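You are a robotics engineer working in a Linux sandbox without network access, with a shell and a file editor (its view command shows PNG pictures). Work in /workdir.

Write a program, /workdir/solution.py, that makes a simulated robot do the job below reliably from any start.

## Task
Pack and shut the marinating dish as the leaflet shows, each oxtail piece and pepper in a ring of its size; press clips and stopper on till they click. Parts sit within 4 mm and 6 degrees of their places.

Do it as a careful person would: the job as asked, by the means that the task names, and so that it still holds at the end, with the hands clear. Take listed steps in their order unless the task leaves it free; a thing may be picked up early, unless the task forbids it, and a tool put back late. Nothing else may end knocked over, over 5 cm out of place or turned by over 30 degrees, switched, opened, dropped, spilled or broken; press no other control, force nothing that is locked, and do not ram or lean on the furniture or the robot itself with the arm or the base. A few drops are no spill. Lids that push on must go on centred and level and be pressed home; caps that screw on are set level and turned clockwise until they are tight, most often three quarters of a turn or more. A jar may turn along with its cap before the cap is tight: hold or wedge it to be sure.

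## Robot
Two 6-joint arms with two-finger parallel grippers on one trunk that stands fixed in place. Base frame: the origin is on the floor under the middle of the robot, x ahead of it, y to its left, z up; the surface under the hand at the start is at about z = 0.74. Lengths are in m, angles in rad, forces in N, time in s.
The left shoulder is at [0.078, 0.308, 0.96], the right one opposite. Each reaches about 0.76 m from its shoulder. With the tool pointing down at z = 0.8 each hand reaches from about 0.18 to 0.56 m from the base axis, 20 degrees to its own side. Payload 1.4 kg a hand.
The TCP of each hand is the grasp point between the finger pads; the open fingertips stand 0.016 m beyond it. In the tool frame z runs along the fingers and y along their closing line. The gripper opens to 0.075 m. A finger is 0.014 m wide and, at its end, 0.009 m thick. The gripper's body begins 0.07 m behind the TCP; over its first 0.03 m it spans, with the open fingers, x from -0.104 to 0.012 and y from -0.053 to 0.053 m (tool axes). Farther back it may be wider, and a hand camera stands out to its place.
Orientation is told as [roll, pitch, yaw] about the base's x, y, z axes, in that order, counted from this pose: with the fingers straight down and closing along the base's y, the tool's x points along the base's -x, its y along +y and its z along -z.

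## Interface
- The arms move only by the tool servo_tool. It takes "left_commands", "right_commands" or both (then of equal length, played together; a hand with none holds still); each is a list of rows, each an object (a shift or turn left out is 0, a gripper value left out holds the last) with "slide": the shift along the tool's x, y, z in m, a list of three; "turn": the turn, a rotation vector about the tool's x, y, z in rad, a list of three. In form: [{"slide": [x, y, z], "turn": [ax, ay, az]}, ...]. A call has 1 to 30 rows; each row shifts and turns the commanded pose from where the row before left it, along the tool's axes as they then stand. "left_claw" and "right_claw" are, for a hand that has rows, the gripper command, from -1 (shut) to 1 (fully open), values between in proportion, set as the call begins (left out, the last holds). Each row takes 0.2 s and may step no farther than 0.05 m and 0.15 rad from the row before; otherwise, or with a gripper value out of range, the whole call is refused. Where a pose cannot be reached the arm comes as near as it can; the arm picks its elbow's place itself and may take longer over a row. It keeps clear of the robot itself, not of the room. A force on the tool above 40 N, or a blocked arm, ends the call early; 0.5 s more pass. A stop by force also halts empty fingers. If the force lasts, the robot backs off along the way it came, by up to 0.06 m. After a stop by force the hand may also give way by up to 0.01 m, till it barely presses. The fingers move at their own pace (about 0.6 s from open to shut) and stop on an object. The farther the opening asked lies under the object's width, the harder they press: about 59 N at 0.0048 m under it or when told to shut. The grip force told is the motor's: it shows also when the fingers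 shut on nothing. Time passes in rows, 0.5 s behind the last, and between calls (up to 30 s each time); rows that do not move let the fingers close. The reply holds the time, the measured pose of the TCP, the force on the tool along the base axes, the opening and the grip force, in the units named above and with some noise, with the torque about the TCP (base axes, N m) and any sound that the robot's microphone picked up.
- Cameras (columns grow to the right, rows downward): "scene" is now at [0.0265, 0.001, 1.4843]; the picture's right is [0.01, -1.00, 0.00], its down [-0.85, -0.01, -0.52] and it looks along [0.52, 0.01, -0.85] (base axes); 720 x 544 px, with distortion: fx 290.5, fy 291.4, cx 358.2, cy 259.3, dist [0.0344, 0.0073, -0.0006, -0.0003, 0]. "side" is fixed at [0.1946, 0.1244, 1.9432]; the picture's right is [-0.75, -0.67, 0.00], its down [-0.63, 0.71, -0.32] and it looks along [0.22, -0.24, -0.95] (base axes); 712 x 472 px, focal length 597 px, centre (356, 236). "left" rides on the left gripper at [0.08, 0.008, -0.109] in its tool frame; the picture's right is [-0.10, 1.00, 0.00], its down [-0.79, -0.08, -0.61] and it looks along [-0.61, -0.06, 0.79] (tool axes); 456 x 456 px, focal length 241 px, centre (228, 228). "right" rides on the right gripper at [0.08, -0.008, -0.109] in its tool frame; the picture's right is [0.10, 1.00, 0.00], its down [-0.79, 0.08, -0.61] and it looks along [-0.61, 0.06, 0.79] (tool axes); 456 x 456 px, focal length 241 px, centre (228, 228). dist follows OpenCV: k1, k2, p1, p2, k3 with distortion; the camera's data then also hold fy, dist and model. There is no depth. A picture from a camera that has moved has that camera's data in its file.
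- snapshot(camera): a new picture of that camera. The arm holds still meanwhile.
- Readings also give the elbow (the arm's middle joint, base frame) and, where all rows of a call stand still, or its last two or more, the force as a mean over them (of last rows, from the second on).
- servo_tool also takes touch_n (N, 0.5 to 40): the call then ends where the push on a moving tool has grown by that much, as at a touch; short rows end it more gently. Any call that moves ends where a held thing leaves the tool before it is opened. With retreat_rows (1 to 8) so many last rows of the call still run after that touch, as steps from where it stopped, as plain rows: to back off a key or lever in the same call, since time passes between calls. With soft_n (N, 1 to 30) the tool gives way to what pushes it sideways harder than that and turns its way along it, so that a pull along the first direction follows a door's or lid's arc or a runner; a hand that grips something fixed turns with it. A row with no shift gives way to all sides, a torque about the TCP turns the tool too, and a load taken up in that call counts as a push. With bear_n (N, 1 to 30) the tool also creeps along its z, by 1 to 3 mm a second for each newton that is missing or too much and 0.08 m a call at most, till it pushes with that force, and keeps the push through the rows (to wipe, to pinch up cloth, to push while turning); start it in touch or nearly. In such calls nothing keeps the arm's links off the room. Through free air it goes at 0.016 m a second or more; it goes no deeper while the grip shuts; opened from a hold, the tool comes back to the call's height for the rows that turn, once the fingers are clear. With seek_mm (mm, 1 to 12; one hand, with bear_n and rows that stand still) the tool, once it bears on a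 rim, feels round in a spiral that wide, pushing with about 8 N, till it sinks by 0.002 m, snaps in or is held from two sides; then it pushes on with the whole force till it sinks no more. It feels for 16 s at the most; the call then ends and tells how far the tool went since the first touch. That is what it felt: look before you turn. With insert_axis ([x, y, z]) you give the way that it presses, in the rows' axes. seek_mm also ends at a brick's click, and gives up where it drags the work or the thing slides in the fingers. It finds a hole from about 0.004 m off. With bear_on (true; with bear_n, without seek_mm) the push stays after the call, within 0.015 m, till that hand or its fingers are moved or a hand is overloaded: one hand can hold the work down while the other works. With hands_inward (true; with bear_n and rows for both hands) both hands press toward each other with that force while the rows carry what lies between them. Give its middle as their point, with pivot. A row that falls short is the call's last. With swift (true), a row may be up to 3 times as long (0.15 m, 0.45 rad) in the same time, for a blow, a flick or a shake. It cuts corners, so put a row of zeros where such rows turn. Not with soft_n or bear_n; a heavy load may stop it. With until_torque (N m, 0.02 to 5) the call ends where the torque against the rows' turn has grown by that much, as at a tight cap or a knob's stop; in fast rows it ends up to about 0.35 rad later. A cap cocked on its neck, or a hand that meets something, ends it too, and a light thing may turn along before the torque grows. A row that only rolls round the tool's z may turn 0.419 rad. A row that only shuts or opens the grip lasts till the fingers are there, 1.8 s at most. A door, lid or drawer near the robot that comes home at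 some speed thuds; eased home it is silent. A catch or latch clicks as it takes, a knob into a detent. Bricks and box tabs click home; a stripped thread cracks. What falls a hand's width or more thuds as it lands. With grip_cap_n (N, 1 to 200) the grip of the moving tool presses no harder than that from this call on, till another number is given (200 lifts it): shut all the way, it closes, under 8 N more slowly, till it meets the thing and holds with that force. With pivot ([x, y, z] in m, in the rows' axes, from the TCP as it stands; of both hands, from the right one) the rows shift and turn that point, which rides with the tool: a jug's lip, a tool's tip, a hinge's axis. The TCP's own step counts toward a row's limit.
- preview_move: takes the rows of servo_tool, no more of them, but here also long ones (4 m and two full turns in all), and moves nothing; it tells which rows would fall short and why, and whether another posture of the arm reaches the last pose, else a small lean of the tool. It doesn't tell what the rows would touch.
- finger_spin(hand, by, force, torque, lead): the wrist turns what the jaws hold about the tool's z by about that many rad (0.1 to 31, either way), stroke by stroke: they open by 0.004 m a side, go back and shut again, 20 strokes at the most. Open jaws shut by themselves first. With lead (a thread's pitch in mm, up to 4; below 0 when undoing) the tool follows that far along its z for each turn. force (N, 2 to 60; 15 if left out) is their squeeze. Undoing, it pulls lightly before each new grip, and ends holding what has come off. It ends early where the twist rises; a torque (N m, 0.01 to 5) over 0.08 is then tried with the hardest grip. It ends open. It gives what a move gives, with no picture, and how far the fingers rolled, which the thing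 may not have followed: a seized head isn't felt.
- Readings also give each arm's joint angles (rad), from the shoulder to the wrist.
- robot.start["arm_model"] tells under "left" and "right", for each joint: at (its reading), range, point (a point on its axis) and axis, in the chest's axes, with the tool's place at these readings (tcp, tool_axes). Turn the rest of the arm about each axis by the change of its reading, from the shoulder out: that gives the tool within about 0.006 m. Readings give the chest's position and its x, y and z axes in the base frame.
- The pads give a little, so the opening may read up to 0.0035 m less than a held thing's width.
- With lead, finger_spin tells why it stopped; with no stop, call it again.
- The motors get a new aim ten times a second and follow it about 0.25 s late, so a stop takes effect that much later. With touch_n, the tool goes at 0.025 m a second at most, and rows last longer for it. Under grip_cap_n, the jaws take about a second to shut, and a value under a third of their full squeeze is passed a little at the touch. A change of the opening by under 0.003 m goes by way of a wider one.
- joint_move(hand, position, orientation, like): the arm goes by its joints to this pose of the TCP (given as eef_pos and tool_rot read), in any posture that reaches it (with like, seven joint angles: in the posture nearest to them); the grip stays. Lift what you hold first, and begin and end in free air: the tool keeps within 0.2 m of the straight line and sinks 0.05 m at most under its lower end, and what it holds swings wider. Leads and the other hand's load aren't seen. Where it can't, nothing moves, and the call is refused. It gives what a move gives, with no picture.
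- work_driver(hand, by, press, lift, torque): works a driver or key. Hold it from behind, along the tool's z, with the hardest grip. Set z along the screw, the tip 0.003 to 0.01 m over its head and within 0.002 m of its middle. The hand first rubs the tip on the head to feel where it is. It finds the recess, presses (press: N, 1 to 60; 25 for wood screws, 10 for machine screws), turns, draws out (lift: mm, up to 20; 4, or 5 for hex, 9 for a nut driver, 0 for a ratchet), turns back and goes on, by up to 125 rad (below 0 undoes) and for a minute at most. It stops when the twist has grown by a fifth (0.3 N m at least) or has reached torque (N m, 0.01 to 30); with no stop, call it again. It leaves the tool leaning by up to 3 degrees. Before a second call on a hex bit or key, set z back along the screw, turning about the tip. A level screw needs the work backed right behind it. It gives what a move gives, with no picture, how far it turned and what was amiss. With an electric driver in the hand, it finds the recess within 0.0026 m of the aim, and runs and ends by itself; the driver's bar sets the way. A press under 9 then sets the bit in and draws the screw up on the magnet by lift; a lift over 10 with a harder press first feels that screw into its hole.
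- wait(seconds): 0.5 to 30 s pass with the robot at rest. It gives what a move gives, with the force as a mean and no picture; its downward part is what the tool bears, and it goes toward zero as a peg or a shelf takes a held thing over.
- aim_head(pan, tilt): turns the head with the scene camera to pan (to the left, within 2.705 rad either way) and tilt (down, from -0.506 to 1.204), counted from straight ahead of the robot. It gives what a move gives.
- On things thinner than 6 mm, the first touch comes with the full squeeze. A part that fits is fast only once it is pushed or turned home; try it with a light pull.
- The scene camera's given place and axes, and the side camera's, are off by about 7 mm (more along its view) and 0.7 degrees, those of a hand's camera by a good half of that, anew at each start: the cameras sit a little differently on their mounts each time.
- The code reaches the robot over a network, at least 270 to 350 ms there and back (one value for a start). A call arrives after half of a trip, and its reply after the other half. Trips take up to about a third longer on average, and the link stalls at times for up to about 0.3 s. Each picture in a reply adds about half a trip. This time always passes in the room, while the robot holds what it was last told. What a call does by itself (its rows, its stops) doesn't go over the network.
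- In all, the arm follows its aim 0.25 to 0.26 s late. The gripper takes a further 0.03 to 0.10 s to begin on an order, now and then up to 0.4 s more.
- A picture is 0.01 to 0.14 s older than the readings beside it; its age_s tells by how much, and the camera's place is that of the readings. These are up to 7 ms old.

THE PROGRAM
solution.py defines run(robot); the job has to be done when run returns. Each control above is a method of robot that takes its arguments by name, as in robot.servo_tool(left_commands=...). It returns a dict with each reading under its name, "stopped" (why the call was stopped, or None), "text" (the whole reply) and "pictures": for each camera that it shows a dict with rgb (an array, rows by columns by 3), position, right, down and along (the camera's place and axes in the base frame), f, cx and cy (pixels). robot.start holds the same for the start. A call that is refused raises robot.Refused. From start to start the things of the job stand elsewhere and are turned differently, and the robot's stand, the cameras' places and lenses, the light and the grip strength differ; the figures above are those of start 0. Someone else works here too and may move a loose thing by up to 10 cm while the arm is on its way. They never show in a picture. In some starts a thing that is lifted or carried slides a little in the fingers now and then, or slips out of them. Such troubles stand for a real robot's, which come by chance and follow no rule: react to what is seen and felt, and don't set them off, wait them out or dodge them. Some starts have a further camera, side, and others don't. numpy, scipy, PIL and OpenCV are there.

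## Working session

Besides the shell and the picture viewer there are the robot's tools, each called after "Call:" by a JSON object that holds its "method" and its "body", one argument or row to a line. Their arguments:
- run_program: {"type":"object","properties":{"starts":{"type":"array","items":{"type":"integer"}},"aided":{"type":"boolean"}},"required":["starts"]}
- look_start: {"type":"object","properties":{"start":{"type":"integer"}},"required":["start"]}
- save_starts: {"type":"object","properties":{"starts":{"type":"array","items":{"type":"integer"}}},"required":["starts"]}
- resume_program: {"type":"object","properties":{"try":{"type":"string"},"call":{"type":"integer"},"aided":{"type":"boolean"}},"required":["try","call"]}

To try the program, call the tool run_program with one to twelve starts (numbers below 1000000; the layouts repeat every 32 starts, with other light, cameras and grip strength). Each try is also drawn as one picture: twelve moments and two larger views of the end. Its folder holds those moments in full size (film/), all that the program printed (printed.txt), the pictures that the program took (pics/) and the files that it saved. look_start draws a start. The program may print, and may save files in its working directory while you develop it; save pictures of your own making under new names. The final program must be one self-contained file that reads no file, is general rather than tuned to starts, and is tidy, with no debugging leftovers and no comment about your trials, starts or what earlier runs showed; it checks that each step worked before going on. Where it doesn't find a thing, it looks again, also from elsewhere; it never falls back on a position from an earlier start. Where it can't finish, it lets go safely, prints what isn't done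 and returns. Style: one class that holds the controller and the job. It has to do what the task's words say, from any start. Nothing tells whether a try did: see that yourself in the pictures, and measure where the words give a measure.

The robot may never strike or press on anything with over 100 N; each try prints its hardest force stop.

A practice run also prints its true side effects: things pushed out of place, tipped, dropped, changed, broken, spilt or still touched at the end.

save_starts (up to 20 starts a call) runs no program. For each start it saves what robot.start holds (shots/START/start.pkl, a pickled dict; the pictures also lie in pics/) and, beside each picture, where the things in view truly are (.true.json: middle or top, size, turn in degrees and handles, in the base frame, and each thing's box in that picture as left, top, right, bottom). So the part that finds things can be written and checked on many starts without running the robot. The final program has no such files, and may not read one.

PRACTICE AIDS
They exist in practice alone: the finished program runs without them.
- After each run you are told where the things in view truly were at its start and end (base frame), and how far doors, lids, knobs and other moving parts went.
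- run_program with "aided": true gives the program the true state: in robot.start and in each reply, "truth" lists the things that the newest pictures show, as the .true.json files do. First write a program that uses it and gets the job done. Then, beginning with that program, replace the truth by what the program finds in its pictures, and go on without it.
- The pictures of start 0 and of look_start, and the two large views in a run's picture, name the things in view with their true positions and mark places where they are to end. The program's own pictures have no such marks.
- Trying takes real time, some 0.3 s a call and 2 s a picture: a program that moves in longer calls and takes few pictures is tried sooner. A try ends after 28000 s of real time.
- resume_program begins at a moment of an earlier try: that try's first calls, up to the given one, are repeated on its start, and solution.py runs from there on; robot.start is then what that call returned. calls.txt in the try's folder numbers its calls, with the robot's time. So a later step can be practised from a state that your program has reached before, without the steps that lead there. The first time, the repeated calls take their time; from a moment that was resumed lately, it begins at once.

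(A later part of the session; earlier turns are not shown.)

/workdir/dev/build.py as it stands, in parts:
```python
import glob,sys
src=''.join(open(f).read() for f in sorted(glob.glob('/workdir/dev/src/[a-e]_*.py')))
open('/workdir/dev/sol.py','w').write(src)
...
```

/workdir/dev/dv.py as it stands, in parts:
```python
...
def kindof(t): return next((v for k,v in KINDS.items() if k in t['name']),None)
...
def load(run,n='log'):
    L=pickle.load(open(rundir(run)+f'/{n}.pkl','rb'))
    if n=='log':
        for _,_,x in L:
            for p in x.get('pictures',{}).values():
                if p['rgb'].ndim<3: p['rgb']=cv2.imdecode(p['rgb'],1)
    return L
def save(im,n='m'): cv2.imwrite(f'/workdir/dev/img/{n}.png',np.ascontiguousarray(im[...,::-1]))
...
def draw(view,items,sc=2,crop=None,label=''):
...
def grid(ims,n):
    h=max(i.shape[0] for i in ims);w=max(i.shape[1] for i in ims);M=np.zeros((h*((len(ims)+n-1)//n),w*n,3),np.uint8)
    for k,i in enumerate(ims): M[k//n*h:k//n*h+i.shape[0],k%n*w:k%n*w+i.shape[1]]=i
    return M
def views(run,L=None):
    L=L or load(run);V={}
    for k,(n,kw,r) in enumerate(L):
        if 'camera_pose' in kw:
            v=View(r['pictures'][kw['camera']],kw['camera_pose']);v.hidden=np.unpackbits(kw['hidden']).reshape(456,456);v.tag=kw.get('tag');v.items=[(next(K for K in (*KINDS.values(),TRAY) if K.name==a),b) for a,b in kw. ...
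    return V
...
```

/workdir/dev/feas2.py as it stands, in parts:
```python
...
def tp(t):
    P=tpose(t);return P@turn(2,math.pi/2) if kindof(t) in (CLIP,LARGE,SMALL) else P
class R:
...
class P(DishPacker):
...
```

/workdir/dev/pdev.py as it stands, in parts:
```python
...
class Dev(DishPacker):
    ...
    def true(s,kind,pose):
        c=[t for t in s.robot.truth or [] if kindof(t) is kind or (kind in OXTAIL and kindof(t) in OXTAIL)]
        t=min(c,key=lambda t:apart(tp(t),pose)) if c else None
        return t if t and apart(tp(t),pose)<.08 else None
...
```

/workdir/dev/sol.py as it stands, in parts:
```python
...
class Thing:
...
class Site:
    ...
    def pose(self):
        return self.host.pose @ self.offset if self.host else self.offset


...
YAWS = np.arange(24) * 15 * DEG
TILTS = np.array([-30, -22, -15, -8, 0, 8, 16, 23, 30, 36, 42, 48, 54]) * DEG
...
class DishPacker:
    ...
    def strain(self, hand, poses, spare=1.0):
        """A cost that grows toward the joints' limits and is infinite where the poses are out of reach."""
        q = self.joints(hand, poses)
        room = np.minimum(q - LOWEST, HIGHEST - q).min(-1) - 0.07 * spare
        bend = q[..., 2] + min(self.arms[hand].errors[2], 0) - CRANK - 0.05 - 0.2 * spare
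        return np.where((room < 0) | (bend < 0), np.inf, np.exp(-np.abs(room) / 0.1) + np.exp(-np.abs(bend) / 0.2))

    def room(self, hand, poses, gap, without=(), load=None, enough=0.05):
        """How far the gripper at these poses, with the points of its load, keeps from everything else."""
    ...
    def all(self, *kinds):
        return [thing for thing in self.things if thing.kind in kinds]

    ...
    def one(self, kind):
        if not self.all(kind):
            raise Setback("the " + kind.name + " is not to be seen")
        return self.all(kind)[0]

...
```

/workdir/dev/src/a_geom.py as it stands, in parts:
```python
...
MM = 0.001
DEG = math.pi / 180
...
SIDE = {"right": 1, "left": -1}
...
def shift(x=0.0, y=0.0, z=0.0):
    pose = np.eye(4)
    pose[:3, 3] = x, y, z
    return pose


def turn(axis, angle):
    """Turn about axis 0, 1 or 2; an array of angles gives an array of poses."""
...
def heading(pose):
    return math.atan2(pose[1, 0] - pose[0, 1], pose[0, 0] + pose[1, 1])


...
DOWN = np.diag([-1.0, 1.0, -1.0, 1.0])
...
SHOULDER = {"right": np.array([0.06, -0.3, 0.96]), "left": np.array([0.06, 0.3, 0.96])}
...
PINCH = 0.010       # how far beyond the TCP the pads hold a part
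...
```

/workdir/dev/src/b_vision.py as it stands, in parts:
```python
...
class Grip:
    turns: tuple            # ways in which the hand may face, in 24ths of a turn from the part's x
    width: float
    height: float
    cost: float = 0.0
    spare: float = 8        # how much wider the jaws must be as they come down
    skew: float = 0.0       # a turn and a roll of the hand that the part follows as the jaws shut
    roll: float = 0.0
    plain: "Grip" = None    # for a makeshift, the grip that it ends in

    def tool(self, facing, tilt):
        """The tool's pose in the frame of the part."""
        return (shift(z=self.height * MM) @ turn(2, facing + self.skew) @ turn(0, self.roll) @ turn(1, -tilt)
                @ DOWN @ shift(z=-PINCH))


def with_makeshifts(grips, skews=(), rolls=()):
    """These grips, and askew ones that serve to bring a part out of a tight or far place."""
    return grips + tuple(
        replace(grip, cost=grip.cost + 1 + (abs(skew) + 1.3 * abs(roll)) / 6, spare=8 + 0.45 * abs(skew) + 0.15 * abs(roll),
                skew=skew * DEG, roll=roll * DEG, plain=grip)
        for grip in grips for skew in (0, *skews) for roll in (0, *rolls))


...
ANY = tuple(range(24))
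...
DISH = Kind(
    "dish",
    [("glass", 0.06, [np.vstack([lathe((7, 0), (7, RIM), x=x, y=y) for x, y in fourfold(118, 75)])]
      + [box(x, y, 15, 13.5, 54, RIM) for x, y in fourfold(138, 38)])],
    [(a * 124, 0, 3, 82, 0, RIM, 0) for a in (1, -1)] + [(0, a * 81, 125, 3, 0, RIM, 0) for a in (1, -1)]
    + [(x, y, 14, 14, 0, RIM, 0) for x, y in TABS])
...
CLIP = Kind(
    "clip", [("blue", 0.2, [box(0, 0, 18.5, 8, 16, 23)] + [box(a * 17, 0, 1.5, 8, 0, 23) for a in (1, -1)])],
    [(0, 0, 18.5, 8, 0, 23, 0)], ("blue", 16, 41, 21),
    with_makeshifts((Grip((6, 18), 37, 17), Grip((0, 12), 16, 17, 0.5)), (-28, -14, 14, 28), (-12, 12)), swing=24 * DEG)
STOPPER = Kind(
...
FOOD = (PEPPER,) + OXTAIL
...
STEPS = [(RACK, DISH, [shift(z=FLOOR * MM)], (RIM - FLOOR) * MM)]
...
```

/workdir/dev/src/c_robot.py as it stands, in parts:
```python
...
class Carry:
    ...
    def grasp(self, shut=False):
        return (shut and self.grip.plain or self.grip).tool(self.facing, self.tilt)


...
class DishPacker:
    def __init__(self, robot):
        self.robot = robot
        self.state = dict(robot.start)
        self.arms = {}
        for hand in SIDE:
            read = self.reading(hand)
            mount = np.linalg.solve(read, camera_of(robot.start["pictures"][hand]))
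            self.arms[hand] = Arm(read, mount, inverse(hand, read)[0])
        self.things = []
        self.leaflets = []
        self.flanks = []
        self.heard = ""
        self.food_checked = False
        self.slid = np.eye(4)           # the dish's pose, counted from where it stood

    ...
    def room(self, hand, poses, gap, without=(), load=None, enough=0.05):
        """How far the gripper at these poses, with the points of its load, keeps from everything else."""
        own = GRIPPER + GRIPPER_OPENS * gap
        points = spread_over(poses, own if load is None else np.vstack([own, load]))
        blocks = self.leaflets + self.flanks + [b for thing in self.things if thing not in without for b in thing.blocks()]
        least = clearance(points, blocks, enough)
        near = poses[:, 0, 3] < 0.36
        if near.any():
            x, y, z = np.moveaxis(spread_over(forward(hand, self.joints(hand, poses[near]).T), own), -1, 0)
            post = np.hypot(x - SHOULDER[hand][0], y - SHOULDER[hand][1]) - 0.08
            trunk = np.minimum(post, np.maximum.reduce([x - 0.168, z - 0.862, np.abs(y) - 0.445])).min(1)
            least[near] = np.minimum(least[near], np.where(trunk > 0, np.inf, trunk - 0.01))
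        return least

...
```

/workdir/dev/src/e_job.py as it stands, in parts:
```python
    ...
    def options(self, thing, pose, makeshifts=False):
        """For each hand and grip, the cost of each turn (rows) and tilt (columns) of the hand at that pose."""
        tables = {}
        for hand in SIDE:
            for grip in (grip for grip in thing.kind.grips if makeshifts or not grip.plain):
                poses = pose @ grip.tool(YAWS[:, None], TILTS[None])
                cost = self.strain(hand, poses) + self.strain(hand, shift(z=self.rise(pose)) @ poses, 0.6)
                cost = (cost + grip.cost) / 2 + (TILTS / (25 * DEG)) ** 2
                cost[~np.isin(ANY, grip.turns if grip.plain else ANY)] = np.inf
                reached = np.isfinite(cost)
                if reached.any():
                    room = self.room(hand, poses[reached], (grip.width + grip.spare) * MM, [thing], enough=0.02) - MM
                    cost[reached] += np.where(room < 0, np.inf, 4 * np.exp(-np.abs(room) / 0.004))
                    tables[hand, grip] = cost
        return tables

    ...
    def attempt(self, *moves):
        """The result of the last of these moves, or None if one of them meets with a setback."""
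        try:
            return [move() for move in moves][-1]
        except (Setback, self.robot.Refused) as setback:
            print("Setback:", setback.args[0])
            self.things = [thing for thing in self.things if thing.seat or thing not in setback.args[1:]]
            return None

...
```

```bash
cd /workdir/dev; cat > t28.py <<'EOF'
import sys;n=int(sys.argv[1]);sys.argv=sys.argv[:1]
from feas2 import *
st=pickle.load(open(f'/workdir/shots/{n}/start.pkl','rb'));T={}
for f in glob.glob(f'/workdir/shots/{n}/pics/*.true.json'):
    j=json.load(open(f));j=j if isinstance(j,list) else j.get('things',j)
    for t in j: T[t['name'],tuple(t['centre'])]=t
s=P(R(st));s.things=[Thing(kindof(t),tp(t)) for t in T.values() if kindof(t)]
for t in s.things: print(t.kind.name,(t.pose[:2,3]*1e3).round(),round(heading(t.pose)/DEG))
c=min(s.all(CLIP),key=lambda t:t.pose[0,3]);D=s.one(DISH);s.things=[c,D];D0=D.pose
for dx in (0,.042,.2):
    D.pose=shift(dx)@D0;out=[]
    for h in SIDE:
        for g in with_makeshifts((Grip((6, 18), 37, 17), Grip((0, 12), 16, 17, 0.5)), (-28, -14, 14, 28), (-24,-12, 12,24)):
            for k in g.turns:
                poses=c.pose@g.tool(YAWS[k],np.r_[-46*DEG,-38*DEG,TILTS]);ok=np.isfinite(s.strain(h,poses))
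                if ok.any():
                    r=s.room(h,poses[ok],(g.width+g.spare)*MM,[c]);out.append((round(r.max()*1e3,1),h,g.width,k*15,round(g.skew/DEG),round(g.roll/DEG),round(np.r_[-46*DEG,-38*DEG,TILTS][ok][r.argmax()]/DEG)))
    print(dx,sorted(out,reverse=True)[:7])
EOF
python t28.py 12
```

```text
dish [ 305. -250.] -90
rack [449.  50.] -90
large oxtail [304. 125.] 20
large oxtail [304.  50.] 87
large oxtail [233.  -4.] 103
large oxtail [471. 231.] 2
small oxtail [347. 230.] -82
small oxtail [304. -26.] 87
pepper [ 430. -224.] 152
pepper [ 498. -125.] 99
lid [ 332. -623.] 84
clip [ 172. -146.] -108
clip [ 471. -446.] -149
clip [ 435. -282.] 12
clip [ 245. -432.] -22
stopper [ 450. -174.] -170
0 [(np.float64(-12.3), 'right', 37, 90, 14, 12, -8), (np.float64(-12.4), 'right', 37, 90, 14, 0, -8), (np.float64(-12.8), 'right', 37, 90, 14, 24, -22), (np.float64(-13.0), 'right', 37, 90, 14, -12, -8), (np.float64(-14.4), 'right', 37, 90, 14, -24, -22), (np.float64(-14.4), 'left', 37, 90, 14, 0, -8), (np.float64(-14.4), 'left', 37, 90, 14, -12, -8)]
0.042 [(np.float64(-12.3), 'right', 37, 90, 14, 12, -8), (np.float64(-12.4), 'right', 37, 90, 14, 0, -8), (np.float64(-12.8), 'right', 37, 90, 14, 24, -22), (np.float64(-13.0), 'right', 37, 90, 14, -12, -8), (np.float64(-14.4), 'right', 37, 90, 14, -24, -22), (np.float64(-14.4), 'left', 37, 90, 14, 0, -8), (np.float64(-14.4), 'left', 37, 90, 14, -12, -8)]
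0.2 [(np.float64(-12.3), 'right', 37, 90, 14, 12, -8), (np.float64(-12.4), 'right', 37, 90, 14, 0, -8), (np.float64(-12.8), 'right', 37, 90, 14, 24, -22), (np.float64(-13.0), 'right', 37, 90, 14, -12, -8), (np.float64(-14.4), 'right', 37, 90, 14, -24, -22), (np.float64(-14.4), 'left', 37, 90, 14, 0, -8), (np.float64(-14.4), 'left', 37, 90, 14, -12, -8)]
```

```bash
cd /workdir/dev; cat > ed.py <<'EOF'
def edit(p,pairs):
    p=p if p.startswith('/') else '/workdir/dev/'+({'a':'src/a_geom.py','b':'src/b_vision.py','c':'src/c_robot.py','d':'src/d_survey.py','e':'src/e_job.py'}.get(p,p))
    s=open(p).read()
    for a,b in pairs:
        assert s.count(a)==1,(p,s.count(a),a);s=s.replace(a,b)
    open(p,'w').write(s)
EOF
python - <<'EOF'
from ed import edit
edit('b',[
('''    plain: "Grip" = None    # for a makeshift, the grip that it ends in

    def tool(self, facing, tilt):
        """The tool's pose in the frame of the part."""
        return (shift(z=self.height * MM) @ turn(2, facing + self.skew) @ turn(0, self.roll) @ turn(1, -tilt)
                @ DOWN @ shift(z=-PINCH))
''','''    beyond: float = 0.0     # how far past the part's middle the fingers are
    plain: "Grip" = None    # for a makeshift, the grip that it ends in

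    def tool(self, facing, tilt, shut=False):
        """The tool's pose in the frame of the part."""
        askew = np.eye(4) if shut else turn(2, self.skew) @ turn(0, self.roll)
        return turn(2, facing) @ shift(self.beyond * MM, 0, self.height * MM) @ askew @ turn(1, -tilt) @ DOWN @ shift(z=-PINCH)
'''),
('''def with_makeshifts(grips, skews=(), rolls=()):''','''def with_makeshifts(grips, skews=(), rolls=(), offsets=()):'''),
('''        replace(grip, cost=grip.cost + 1 + (abs(skew) + 1.3 * abs(roll)) / 6, spare=8 + 0.45 * abs(skew) + 0.15 * abs(roll),
                skew=skew * DEG, roll=roll * DEG, plain=grip)
        for grip in grips for skew in (0, *skews) for roll in (0, *rolls))''',
'''        replace(grip, cost=grip.cost + (abs(skew) + 1.3 * abs(roll) + 2 * beyond) / 4, skew=skew * DEG, roll=roll * DEG,
                spare=8 + 0.45 * abs(skew) + 0.15 * abs(roll), beyond=beyond, plain=grip)
        for grip in grips for skew in (0, *skews) for roll in (0, *rolls) for beyond in (0, *offsets)
        if (skew or roll or beyond) and not (roll and beyond))'''),
('''(-28, -14, 14, 28), (-12, 12)), swing''','''(-28, -14, 14, 28), (-12, 12), (7,)),
    swing'''),
])
edit('c',[
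('''(shut and self.grip.plain or self.grip).tool(self.facing, self.tilt)''','''self.grip.tool(self.facing, self.tilt, shut)'''),
('''y - SHOULDER[hand][1]) - 0.08
''','''y - SHOULDER[hand][1]) - 0.072
'''),
('''[x - 0.168, z - 0.862, np.abs(y) - 0.445]''','''[x - 0.16, z - 0.855, np.abs(y) - 0.44]'''),
('''np.where(trunk > 0, np.inf, trunk - 0.01))''','''np.maximum(2 * trunk, trunk))'''),
('''        self.food_checked = False
''','''        self.shunned = []               # (hand, pose) where a move went wrong
        self.food_checked = False
'''),
])
edit('e',[
('''                cost[~np.isin(ANY''','''                for failed in (pose for who, pose in self.shunned if who == hand):
                    near = np.linalg.norm(poses[..., :2, 3] - failed[:2, 3], axis=-1) < 0.04
                    cost += 2.5 * near * np.exp(((poses[..., :3, :3] * failed[:3, :3]).sum((-1, -2)) - 3) / 0.1)
                cost[~np.isin(ANY'''),
('''            self.things = [thing for thing in self.things if thing.seat or''','''            self.shunned += [(hand, self.tool(hand)) for hand, arm in self.arms.items() if not arm.parked]
            self.things = [thing for thing in self.things if thing.seat or'''),
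])
EOF
python build.py; python feas2.py 12; cat pdev.py > p9.py; cat >> p9.py <<'EOF'
STEPS[1:4]=[]
_ins=DishPacker.inspect
Dev.inspect=lambda s,k: True if k is FOOD else _ins(s,k)
PATIENCE=5
EOF
python build.py p9.py
```

```text
12 |r1/16 |r2/0 r2/0 |r4/30 r3/8 |r5/0 l5/0 r4/0 r3/-8 |r0/0 |r4/-8 r2/0 r2/0 FAIL clip [[0.17, -0.15]] |r3/0 32s
```

Call:
{"method": "run_program", "body": {
  "starts": [21,16,11,19],
  "aided": true
}}

```text
start 21: the program ran to its end; ended at 343 s after 123 calls; force stops 1, the hardest at 40 N; side effects: none; picture: runs/020_start21/film.png
truly, at the start (base frame, m): marinating dish middle [0.295, -0.1, 0.77], turned -90.0 degrees; marinating rack middle [0.449, 0.2, 0.761], turned -90.0 degrees; large curried oxtail piece middle [0.311, 0.412, 0.757], turned 121.0 degrees; large curried oxtail piece middle [0.312, 0.192, 0.761], turned -2.0 degrees; large curried oxtail piece middle [0.245, 0.116, 0.761], turned 65.0 degrees; large curried oxtail piece middle [0.328, 0.333, 0.757], turned 93.0 degrees; small curried oxtail piece middle [0.291, 0.266, 0.761], turned -90.0 degrees; small curried oxtail piece middle [0.313, 0.116, 0.761], turned -2.0 degrees; scotch bonnet pepper middle [0.436, 0.047, 0.756], turned -80.0 degrees; scotch bonnet pepper middle [0.5, 0.044, 0.756], turned 54.0 degrees; marinating lid middle [0.319, -0.456, 0.757], turned 113.0 degrees; lid clip middle [0.497, -0.28, 0.751], turned 31.0 degrees; lid clip middle [0.437, -0.082, 0.751], turned 106.0 degrees; lid clip middle [0.468, -0.215, 0.751], turned 97.0 degrees; lid clip middle [0.472, -0.161, 0.751], turned 32.0 degrees; vent stopper middle [0.423, -0.005, 0.752], turned 155.0 degrees
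truly, at the end (base frame, m): marinating dish middle [0.276, -0.057, 0.77], turned -91.0 degrees; marinating rack middle [0.473, 0.201, 0.761], turned -91.0 degrees; large curried oxtail piece middle [0.311, 0.412, 0.757], turned 121.0 degrees; large curried oxtail piece middle [0.312, 0.192, 0.761], turned -2.0 degrees; large curried oxtail piece middle [0.245, 0.116, 0.761], turned 65.0 degrees; large curried oxtail piece middle [0.328, 0.333, 0.757], turned 93.0 degrees; small curried oxtail piece middle [0.291, 0.266, 0.761], turned -90.0 degrees; small curried oxtail piece middle [0.313, 0.116, 0.761], turned -2.0 degrees; scotch bonnet pepper middle [0.436, 0.047, 0.756], turned -80.0 degrees; scotch bonnet pepper middle [0.5, 0.044, 0.756], turned 54.0 degrees; marinating lid middle [0.319, -0.456, 0.757], turned 113.0 degrees; lid clip middle [0.497, -0.28, 0.751], turned 31.0 degrees; lid clip middle [0.437, -0.082, 0.751], turned 106.0 degrees; lid clip middle [0.468, -0.215, 0.751], turned 97.0 degrees; lid clip middle [0.472, -0.161, 0.751], turned 32.0 degrees; vent stopper middle [0.423, -0.005, 0.752], turned 155.0 degrees
Setback: the dish is not where it was seen
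Setback: the left hand met something on its way down
Setback: no free way for the left hand
Setback: the dish is not where it was seen
Setback: the dish is not where it was seen
Not done: 1 x rack, 1 x lid, 4 x clip, 1 x stopper

start 16: the program ran to its end; ended at 305 s after 125 calls; force stops 0; side effects: none; picture: runs/020_start16/film.png
truly, at the start (base frame, m): marinating dish middle [0.318, -0.092, 0.77], turned -86.0 degrees; marinating rack middle [0.581, 0.262, 0.761], turned 96.0 degrees; large curried oxtail piece middle [0.364, 0.281, 0.761], turned -79.0 degrees; large curried oxtail piece middle [0.353, 0.206, 0.761], turned -12.0 degrees; large curried oxtail piece middle [0.275, 0.143, 0.761], turned 55.0 degrees; large curried oxtail piece middle [0.298, 0.292, 0.761], turned 122.0 degrees; small curried oxtail piece middle [0.52, 0.05, 0.757], turned -87.0 degrees; small curried oxtail piece middle [0.341, 0.132, 0.761], turned -12.0 degrees; scotch bonnet pepper middle [0.506, -0.095, 0.756], turned -21.0 degrees; scotch bonnet pepper middle [0.462, -0.229, 0.756], turned 0.0 degrees; marinating lid middle [0.408, -0.402, 0.757], turned -178.0 degrees; lid clip middle [0.45, -0.106, 0.751], turned -143.0 degrees; lid clip middle [0.456, 0.028, 0.751], turned -48.0 degrees; lid clip middle [0.54, 0.108, 0.751], turned -75.0 degrees; lid clip middle [0.484, -0.153, 0.751], turned 88.0 degrees; vent stopper middle [0.382, -0.286, 0.752], turned -154.0 degrees
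truly, at the end (base frame, m): marinating dish middle [0.319, -0.093, 0.77], turned -86.0 degrees; marinating rack middle [0.321, -0.095, 0.767], turned 94.0 degrees; large curried oxtail piece middle [0.364, 0.281, 0.761], turned -79.0 degrees; large curried oxtail piece middle [0.353, 0.206, 0.761], turned -12.0 degrees; large curried oxtail piece middle [0.275, 0.143, 0.761], turned 55.0 degrees; large curried oxtail piece middle [0.298, 0.292, 0.761], turned 122.0 degrees; small curried oxtail piece middle [0.52, 0.05, 0.757], turned -87.0 degrees; small curried oxtail piece middle [0.341, 0.132, 0.761], turned -12.0 degrees; scotch bonnet pepper middle [0.506, -0.095, 0.756], turned -21.0 degrees; scotch bonnet pepper middle [0.462, -0.229, 0.756], turned 0.0 degrees; marinating lid middle [0.408, -0.402, 0.757], turned -178.0 degrees; lid clip middle [0.45, -0.106, 0.751], turned -143.0 degrees; lid clip middle [0.456, 0.028, 0.751], turned -48.0 degrees; lid clip middle [0.54, 0.108, 0.751], turned -75.0 degrees; lid clip middle [0.484, -0.153, 0.751], turned 88.0 degrees; vent stopper middle [0.382, -0.286, 0.752], turned -154.0 degrees
Setback: the dish is not where it was seen
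Setback: the dish is not where it was seen
Setback: the dish is not where it was seen
Not done: 1 x rack, 1 x lid, 4 x clip, 1 x stopper

start 11: the program ran to its end; ended at 980 s after 357 calls; force stops 0; side effects: none; picture: runs/020_start11/film.png
truly, at the start (base frame, m): marinating dish middle [0.355, -0.1, 0.77], turned -90.0 degrees; marinating rack middle [0.526, 0.239, 0.761], turned -92.0 degrees; large curried oxtail piece middle [0.361, 0.277, 0.761], turned -69.0 degrees; large curried oxtail piece middle [0.373, 0.405, 0.757], turned 177.0 degrees; large curried oxtail piece middle [0.287, 0.14, 0.761], turned 105.0 degrees; large curried oxtail piece middle [0.289, 0.23, 0.761], turned -1.0 degrees; small curried oxtail piece middle [0.218, 0.014, 0.757], turned 164.0 degrees; small curried oxtail piece middle [0.364, 0.126, 0.761], turned -2.0 degrees; scotch bonnet pepper middle [0.539, 0.034, 0.756], turned -65.0 degrees; scotch bonnet pepper middle [0.507, -0.069, 0.756], turned 67.0 degrees; marinating lid middle [0.396, -0.476, 0.757], turned -98.0 degrees; lid clip middle [0.514, -0.215, 0.751], turned -179.0 degrees; lid clip middle [0.487, -0.158, 0.751], turned -92.0 degrees; lid clip middle [0.566, -0.196, 0.751], turned 146.0 degrees; lid clip middle [0.41, -0.28, 0.751], turned 98.0 degrees; vent stopper middle [0.544, -0.148, 0.752], turned 170.0 degrees
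truly, at the end (base frame, m): marinating dish middle [0.354, -0.12, 0.77], turned -90.0 degrees; marinating rack middle [0.356, -0.119, 0.767], turned -90.0 degrees; large curried oxtail piece middle [0.361, 0.277, 0.761], turned -69.0 degrees; large curried oxtail piece middle [0.373, 0.405, 0.757], turned 177.0 degrees; large curried oxtail piece middle [0.287, 0.14, 0.761], turned 105.0 degrees; large curried oxtail piece middle [0.289, 0.23, 0.761], turned -1.0 degrees; small curried oxtail piece middle [0.218, 0.014, 0.757], turned 164.0 degrees; small curried oxtail piece middle [0.364, 0.126, 0.761], turned -2.0 degrees; scotch bonnet pepper middle [0.539, 0.034, 0.756], turned -65.0 degrees; scotch bonnet pepper middle [0.507, -0.069, 0.756], turned 67.0 degrees; marinating lid middle [0.354, -0.12, 0.81], turned -90.0 degrees; lid clip middle [0.516, -0.212, 0.751], turned -176.0 degrees; lid clip middle [0.487, -0.158, 0.751], turned -92.0 degrees; lid clip middle [0.558, -0.219, 0.751], turned 137.0 degrees; lid clip middle [0.402, -0.286, 0.751], turned 99.0 degrees; vent stopper middle [0.544, -0.148, 0.752], turned 170.0 degrees
Setback: the dish is not where it was seen
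Setback: the dish is not where it was seen
Setback: the clip does not click
Setback: the lid is not where it was seen
Setback: the lid is not where it was seen
Setback: the clip does not click
Setback: the clip does not click
Not done: 4 x clip, 1 x stopper

start 19: the program ran to its end; ended at 404 s after 131 calls; force stops 0; side effects: none; picture: runs/020_start19/film.png
truly, at the start (base frame, m): marinating dish middle [0.313, -0.17, 0.77], turned -92.0 degrees; marinating rack middle [0.596, 0.209, 0.761], turned -168.0 degrees; large curried oxtail piece middle [0.274, 0.334, 0.757], turned 116.0 degrees; large curried oxtail piece middle [0.389, 0.211, 0.761], turned -176.0 degrees; large curried oxtail piece middle [0.276, 0.069, 0.761], turned 51.0 degrees; large curried oxtail piece middle [0.309, 0.216, 0.761], turned 118.0 degrees; small curried oxtail piece middle [0.289, 0.144, 0.761], turned -83.0 degrees; small curried oxtail piece middle [0.342, 0.053, 0.761], turned -16.0 degrees; scotch bonnet pepper middle [0.433, -0.064, 0.756], turned 179.0 degrees; scotch bonnet pepper middle [0.477, -0.003, 0.756], turned -41.0 degrees; marinating lid middle [0.436, -0.478, 0.757], turned -2.0 degrees; lid clip middle [0.491, -0.072, 0.751], turned -147.0 degrees; lid clip middle [0.505, -0.173, 0.751], turned 62.0 degrees; lid clip middle [0.473, -0.255, 0.751], turned -20.0 degrees; lid clip middle [0.516, -0.292, 0.751], turned -170.0 degrees; vent stopper middle [0.549, -0.024, 0.752], turned 151.0 degrees
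truly, at the end (base frame, m): marinating dish middle [0.313, -0.17, 0.77], turned -92.0 degrees; marinating rack middle [0.599, 0.21, 0.761], turned -170.0 degrees; large curried oxtail piece middle [0.274, 0.334, 0.757], turned 116.0 degrees; large curried oxtail piece middle [0.389, 0.211, 0.761], turned -176.0 degrees; large curried oxtail piece middle [0.276, 0.069, 0.761], turned 51.0 degrees; large curried oxtail piece middle [0.309, 0.216, 0.761], turned 118.0 degrees; small curried oxtail piece middle [0.289, 0.144, 0.761], turned -83.0 degrees; small curried oxtail piece middle [0.342, 0.053, 0.761], turned -16.0 degrees; scotch bonnet pepper middle [0.433, -0.064, 0.756], turned 179.0 degrees; scotch bonnet pepper middle [0.477, -0.003, 0.756], turned -41.0 degrees; marinating lid middle [0.436, -0.478, 0.757], turned -2.0 degrees; lid clip middle [0.491, -0.072, 0.751], turned -147.0 degrees; lid clip middle [0.505, -0.173, 0.751], turned 62.0 degrees; lid clip middle [0.473, -0.255, 0.751], turned -20.0 degrees; lid clip middle [0.516, -0.292, 0.751], turned -170.0 degrees; vent stopper middle [0.549, -0.024, 0.752], turned 151.0 degrees
Setback: the dish is not where it was seen
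Setback: the dish is not where it was seen
Setback: the dish is not where it was seen
Setback: the dish is not where it was seen
Setback: the dish is not where it was seen
Not done: 1 x rack, 1 x lid, 4 x clip, 1 x stopper
```

```bash
cd /workdir; for n in 21 19 16; do echo == $n; grep -v survey runs/020_start$n/notes.txt | cut -c1-170 | sed -n 2,28p; done
```

```text
== 21
19 62s PLAN rack [440.7 206.2 740.0] left seat [289.2 -84.9 746.0] cost 0.3 w10 face 180 tilt 8 spin 0   cpu 0.1
21 72s    locate rack  sup 0.95 c0.98 seen 0.52 h33 moved [0.2 -0.6 -0.6 0.2 0.3 0.4] err[-7.7 6.3 -0.6 0.1]
24 80s   lower [36.0 13.0 0.0] miss [-0.4 -0.6 -0.2] F[0.9 0.9 0.2] lag[-1.8 -0.6 -4.7]
25 81s  take True gap 11.2
28 88s    hold sup 0.66 c0.92 seen 0.45 h31 gap 11.2 moved [-0.7 0.1 -0.3 0.2 0.3 0.0] err[-7.2 4.9 2.4 -0.3]
30 91s    hold sup 0.56 c0.81 seen 0.45 h30 gap 11.2 moved [0.0 -0.0 -0.1 -0.2 -0.1 0.0] err[-8.2 5.1 3.7 -0.4]
30 91s    locate dish  sup 0.96 c0.93 seen 0.25 h0 moved [-11.6 2.1 0.0 -0.0 -0.0 -0.2] err[-7.9 3.6 0.0 -0.5]
30 91s   aim: tool off [61.4 -35.6 -93.2 0.8 0.6 -0.1] world [-34.8 74.2 83.7] TRUE[74.0 36.0 80.0 0.0] tilt 1
34 100s   lower [70.0 59.0 42.0] miss [-0.8 1.1 -1.1] F[0.8 -0.9 -0.3] lag[-0.2 -1.9 0.2]
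35 102s   lower [14.0] miss [0.6 -1.4 1.6] F[-0.6 -0.1 -0.5] lag[-0.4 -0.3 -1.3]
36 102s    hold sup 0.81 c0.62 seen 0.66 h31 gap 11.2 moved [-0.0 -0.0 0.2 -0.0 0.2 0.1] err[-7.0 4.7 3.0 0.5]
36 102s    locate dish NONE sup 0.95 c0.85 seen 0.10 h0 moved [-6.0 -0.5 1.0 0.0 0.2 0.2] err[-7.5 -2.4 1.0 -0.3]
36 102s SETBACK the dish is not where it was seen
40 115s   lower [15.0 -2.0] miss [-0.2 -0.0 1.8] F[-1.6 0.6 1.1] lag[-0.2 0.4 -3.6]
44 125s PLAN rack [440.8 205.6 739.1] left seat [287.1 -96.4 746.0] cost 0.7 w24 face 270 tilt 8 spin 0   cpu 0.1
46 133s    locate rack  sup 0.94 c0.97 seen 0.91 h42 moved [0.7 -0.0 1.0 -0.2 -0.3 0.1] err[-7.2 6.2 0.0 0.3]
49 139s   lower [36.0 13.0 0.0] miss [-0.7 -0.0 -1.6] F[2.1 -0.6 -0.8] lag[0.0 2.2 -1.9]
50 141s  take True gap 25.1
53 148s    hold sup 0.90 c0.91 seen 0.75 h39 gap 25.1 moved [-0.0 -0.1 -0.5 -0.1 0.0 -0.1] err[-6.1 5.5 2.8 0.3]
55 151s    hold sup 0.86 c0.91 seen 0.75 h39 gap 25.1 moved [0.0 0.0 -0.1 -0.0 -0.0 0.0] err[-7.6 5.4 3.4 -0.0]
55 151s    locate dish  sup 0.94 c0.87 seen 0.24 h0 moved [2.0 -4.2 -1.9 0.0 -0.2 0.3] err[-3.7 5.5 -1.9 -0.3]
55 151s   aim: tool off [-8.5 109.8 -85.3 -0.7 0.5 -0.0] world [-3.4 109.4 86.1] TRUE[110.0 -0.0 81.0 0.0] tilt 1
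59 161s   lower [70.0 59.0 42.0] miss [3.1 -2.2 10.7] F[1.1 -0.6 6.0] lag[-3.4 2.1 -12.6]
61 180s   press (5, 5) {} went [-3.5 -1.7 -5.1] F[-1.6 2.6 3.7] lag[0.0 0.0 0.0]
62 182s   lower [14.0] miss [-2.4 -3.3 17.4] F[-2.3 2.1 9.4] lag[1.7 2.9 -17.0]
63 182s    hold sup 0.87 c0.66 seen 0.81 h43 gap 25.0 moved [-0.1 -8.4 1.6 -14.7 0.2 -0.1] err[-0.7 4.7 21.6 0.6]
63 182s    locate dish  sup 0.77 c0.81 seen 0.36 h0 moved [-1.7 -0.4 -0.1 -0.0 0.1 -0.0] err[-3.3 3.8 -0.1 -0.3]
== 19
21 66s PLAN rack [592.9 199.7 740.0] left seat [311.5 -182.9 746.0] cost 1.9 w10 face 180 tilt 23 spin 0   cpu 0.1
23 75s    locate rack  sup 0.88 c0.98 seen 0.35 h25 moved [-1.2 -1.6 0.9 -0.0 -0.2 0.2] err[-2.2 -7.4 0.9 0.0]
26 82s   lower [36.0 13.0 0.0] miss [0.8 -0.9 0.6] F[0.2 0.5 0.5] lag[-1.9 1.5 -4.7]
27 83s  take True gap 11.0
30 92s    hold sup 0.62 c0.83 seen 0.29 h26 gap 11.0 moved [-0.0 0.3 -0.5 0.1 -0.0 -0.2] err[-2.0 -9.8 8.1 -0.5]
32 95s    hold sup 0.59 c0.79 seen 0.29 h28 gap 11.0 moved [-0.0 0.0 -0.0 0.1 0.1 0.0] err[-2.7 -9.7 8.3 0.2]
32 95s    locate dish  sup 0.85 c0.68 seen 0.28 h0 moved [-0.7 4.9 0.6 -0.0 0.2 -1.2] err[-6.4 -13.5 0.6 -0.3]
32 95s   aim: tool off [62.2 56.5 -113.8 0.2 1.6 -1.7] world [60.1 99.8 80.2] TRUE[98.9 -52.6 72.0 1.0] tilt 2
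36 105s   lower [70.0 59.0 42.0] miss [1.9 -7.4 11.7] F[0.0 0.8 2.1] lag[-0.3 3.5 -9.4]
37 125s   !!  stopped in row 6 (left hand): it sank and bears again, or is held from two sides; the commanded pose is now the measured one
38 127s   press (5, 5) {} went [-2.2 2.5 -24.4] F[0.2 3.3 1.8] lag[0.0 0.0 0.0]
39 129s   lower [14.0] miss [2.0 -5.0 20.3] F[-2.3 6.3 6.7] lag[-0.7 5.6 -20.3]
40 129s    hold sup 0.40 c0.49 seen 0.32 h10 gap 11.0 moved [-2.8 -0.4 0.1 1.2 4.4 0.9] err[-2.8 -13.4 24.3 1.0]
40 129s    locate dish NONE sup 0.56 c0.45 seen 0.12 h0 moved [-8.8 -5.2 -0.0 0.0 -0.0 1.0] err[-1.6 -22.5 -0.0 0.7]
40 129s SETBACK the dish is not where it was seen
44 142s   lower [15.0 -2.0] miss [0.0 -0.6 15.1] F[1.7 0.2 5.9] lag[3.7 3.7 -6.8]
48 152s PLAN rack [596.5 200.8 753.5] left seat [306.6 -183.5 746.0] cost 2.4 w24 face 270 tilt -8 spin 180   cpu 0.1
50 161s    locate rack  sup 0.95 c0.96 seen 0.85 h42 moved [3.2 -2.2 -13.0 -0.9 -4.0 -0.9] err[-2.1 -8.9 0.3 -0.2]
53 168s   lower [36.0 13.0 0.0] miss [-1.6 -1.2 -1.4] F[-1.4 0.2 0.4] lag[-0.1 1.8 2.5]
54 170s  take True gap 25.1
58 185s    hold sup 0.97 c0.91 seen 0.69 h43 gap 25.1 moved [-0.2 -0.3 0.3 0.3 0.0 -0.2] err[0.3 -8.7 7.4 -0.3]
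60 188s    hold sup 0.96 c0.89 seen 0.70 h44 gap 25.1 moved [-0.0 -0.0 -0.0 -0.1 -0.1 -0.0] err[-2.9 -9.9 6.9 0.1]
60 188s    locate dish NONE sup 0.98 c0.87 seen 0.06 h0 moved [2.3 -3.1 1.5 -0.1 -0.2 0.1] err[-3.3 -11.3 1.5 -0.2]
60 188s SETBACK the dish is not where it was seen
65 206s   lower [15.0 -2.0] miss [0.9 -0.9 6.3] F[0.3 -0.9 1.3] lag[1.8 1.7 2.3]
69 215s PLAN rack [593.8 201.3 744.8] left seat [306.6 -183.5 746.0] cost 2.7 w24 face 270 tilt -8 spin 180   cpu 0.1
71 224s    locate rack  sup 0.94 c0.96 seen 0.85 h44 moved [0.4 -0.1 -4.4 0.0 -0.1 -0.3] err[-2.6 -8.8 0.4 -0.3]
== 16
23 65s PLAN rack [572.2 257.2 740.0] left seat [310.3 -97.6 746.0] cost 1.0 w10 face 0 tilt 8 spin 180   cpu 0.1
25 73s    locate rack  sup 0.96 c0.98 seen 0.47 h28 moved [1.4 -1.1 0.4 0.0 -0.3 0.6] err[-7.9 -3.3 0.4 0.5]
28 80s   lower [36.0 13.0 0.0] miss [-0.3 -0.2 -1.5] F[1.5 0.1 0.1] lag[1.2 1.3 0.5]
29 81s  take True gap 10.9
33 92s    hold sup 0.77 c0.87 seen 0.42 h27 gap 10.9 moved [-1.3 -0.1 -0.1 -0.2 -0.2 -0.0] err[-9.7 -5.9 4.4 -0.6]
35 95s    hold sup 0.78 c0.88 seen 0.42 h26 gap 10.9 moved [-0.0 -0.0 -0.1 -0.0 0.2 0.0] err[-10.2 -5.0 4.8 -0.1]
35 95s    locate dish  sup 0.94 c0.91 seen 0.23 h0 moved [-1.4 1.7 0.1 -0.0 -0.0 0.2] err[-9.3 -7.1 0.1 0.1]
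35 95s   aim: tool off [55.0 -29.8 -89.6 0.6 0.9 0.2] world [-34.7 64.8 80.9] TRUE[-66.2 -29.5 76.0 0.0] tilt 1
39 104s   lower [70.0 59.0 42.0] miss [-1.4 0.1 -0.9] F[-2.5 5.4 -0.5] lag[1.7 0.3 0.8]
40 106s   lower [14.0] miss [-0.9 -1.0 0.7] F[0.6 -1.1 -0.9] lag[1.0 0.2 0.1]
41 106s    hold sup 0.76 c0.54 seen 0.60 h26 gap 10.9 moved [0.0 0.0 0.2 -0.0 -0.2 0.1] err[-10.0 -6.4 3.3 -0.0]
41 106s    locate dish NONE sup 0.88 c0.69 seen 0.07 h0 moved [-6.0 0.7 1.2 0.0 0.5 -0.4] err[-9.6 -13.1 1.2 -0.2]
41 106s SETBACK the dish is not where it was seen
46 123s   lower [15.0 -2.0] miss [0.2 -1.0 2.1] F[0.1 0.2 -0.2] lag[3.9 0.3 1.7]
50 132s PLAN rack [572.3 256.4 740.5] left seat [308.7 -99.1 746.0] cost 1.3 w24 face 270 tilt 16 spin 0   cpu 0.1
52 140s    locate rack  sup 0.90 c0.99 seen 0.65 h34 moved [2.1 -0.8 -0.3 0.0 0.2 0.3] err[-8.1 -3.5 0.2 -0.1]
55 147s   lower [36.0 13.0 0.0] miss [1.1 -1.4 0.8] F[0.7 -0.5 0.8] lag[-1.1 3.3 -4.7]
56 149s  take True gap 25.0
59 156s    hold sup 0.89 c0.94 seen 0.60 h37 gap 25.0 moved [-0.1 0.1 -6.5 -0.3 -0.0 0.1] err[-9.4 -5.0 5.0 -0.4]
61 159s    hold sup 0.87 c0.92 seen 0.60 h39 gap 25.0 moved [-0.0 -0.0 -0.0 0.0 -0.0 0.0] err[-9.5 -4.9 5.6 -0.3]
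61 159s    locate dish  sup 0.99 c0.98 seen 0.26 h0 moved [-0.3 -0.4 0.8 0.0 0.4 -0.2] err[-8.9 -7.3 0.8 -0.1]
61 159s   aim: tool off [37.0 40.8 -87.2 -1.6 0.5 -0.3] world [-62.1 37.2 73.4] TRUE[40.2 59.3 68.0 1.0] tilt 2
65 168s   lower [70.0 59.0 42.0] miss [-0.3 -0.5 1.6] F[0.0 0.4 -0.7] lag[-0.1 -0.4 -0.5]
66 170s   lower [14.0] miss [-0.3 -0.3 -0.8] F[-0.5 0.0 -0.4] lag[0.1 -0.1 0.4]
67 170s    hold sup 0.77 c0.62 seen 0.87 h39 gap 25.0 moved [0.0 -0.0 -0.1 -0.1 0.0 -0.0] err[-9.6 -6.5 3.5 0.0]
67 170s    locate dish  sup 0.78 c0.72 seen 0.31 h0 moved [-4.2 -5.1 -1.6 -0.2 0.1 0.5] err[-3.5 -11.1 -1.6 0.4]
67 170s   aim: tool off [0.7 4.3 -16.3 0.3 0.4 0.4] world [-5.5 3.9 15.5] TRUE[-1.0 0.1 10.0 0.0] tilt 0
```

```bash
cd /workdir/dev; cat > sv.py <<'EOF'
# sv.py RUN:k,k RUN:k ... : show logged hand pictures with what was fitted
from dv import *
ims=[]
for a in sys.argv[1:]:
    run,ks=a.split(':');L=load(run);V=views(run,L)
    for k in map(int,ks.split(',')):
        k=max(i for i in range(k+1) if L[i][2].get('pictures'))
        ims.append(draw(V[k],V[k].items,2,label=f'{run[-2:]}:{k}')[:580] if k in V else cv2.resize(list(L[k][2]['pictures'].values())[0]['rgb'][110:400,130:586],None,fx=2,fy=2,interpolation=cv2.INTER_CUBIC))
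    del L,V
save(grid(ims,min(len(ims),2)))
EOF
python sv.py 020_start21:36,55 020_start16:41,67 020_start19:32,60
```

```text
(no output)
```

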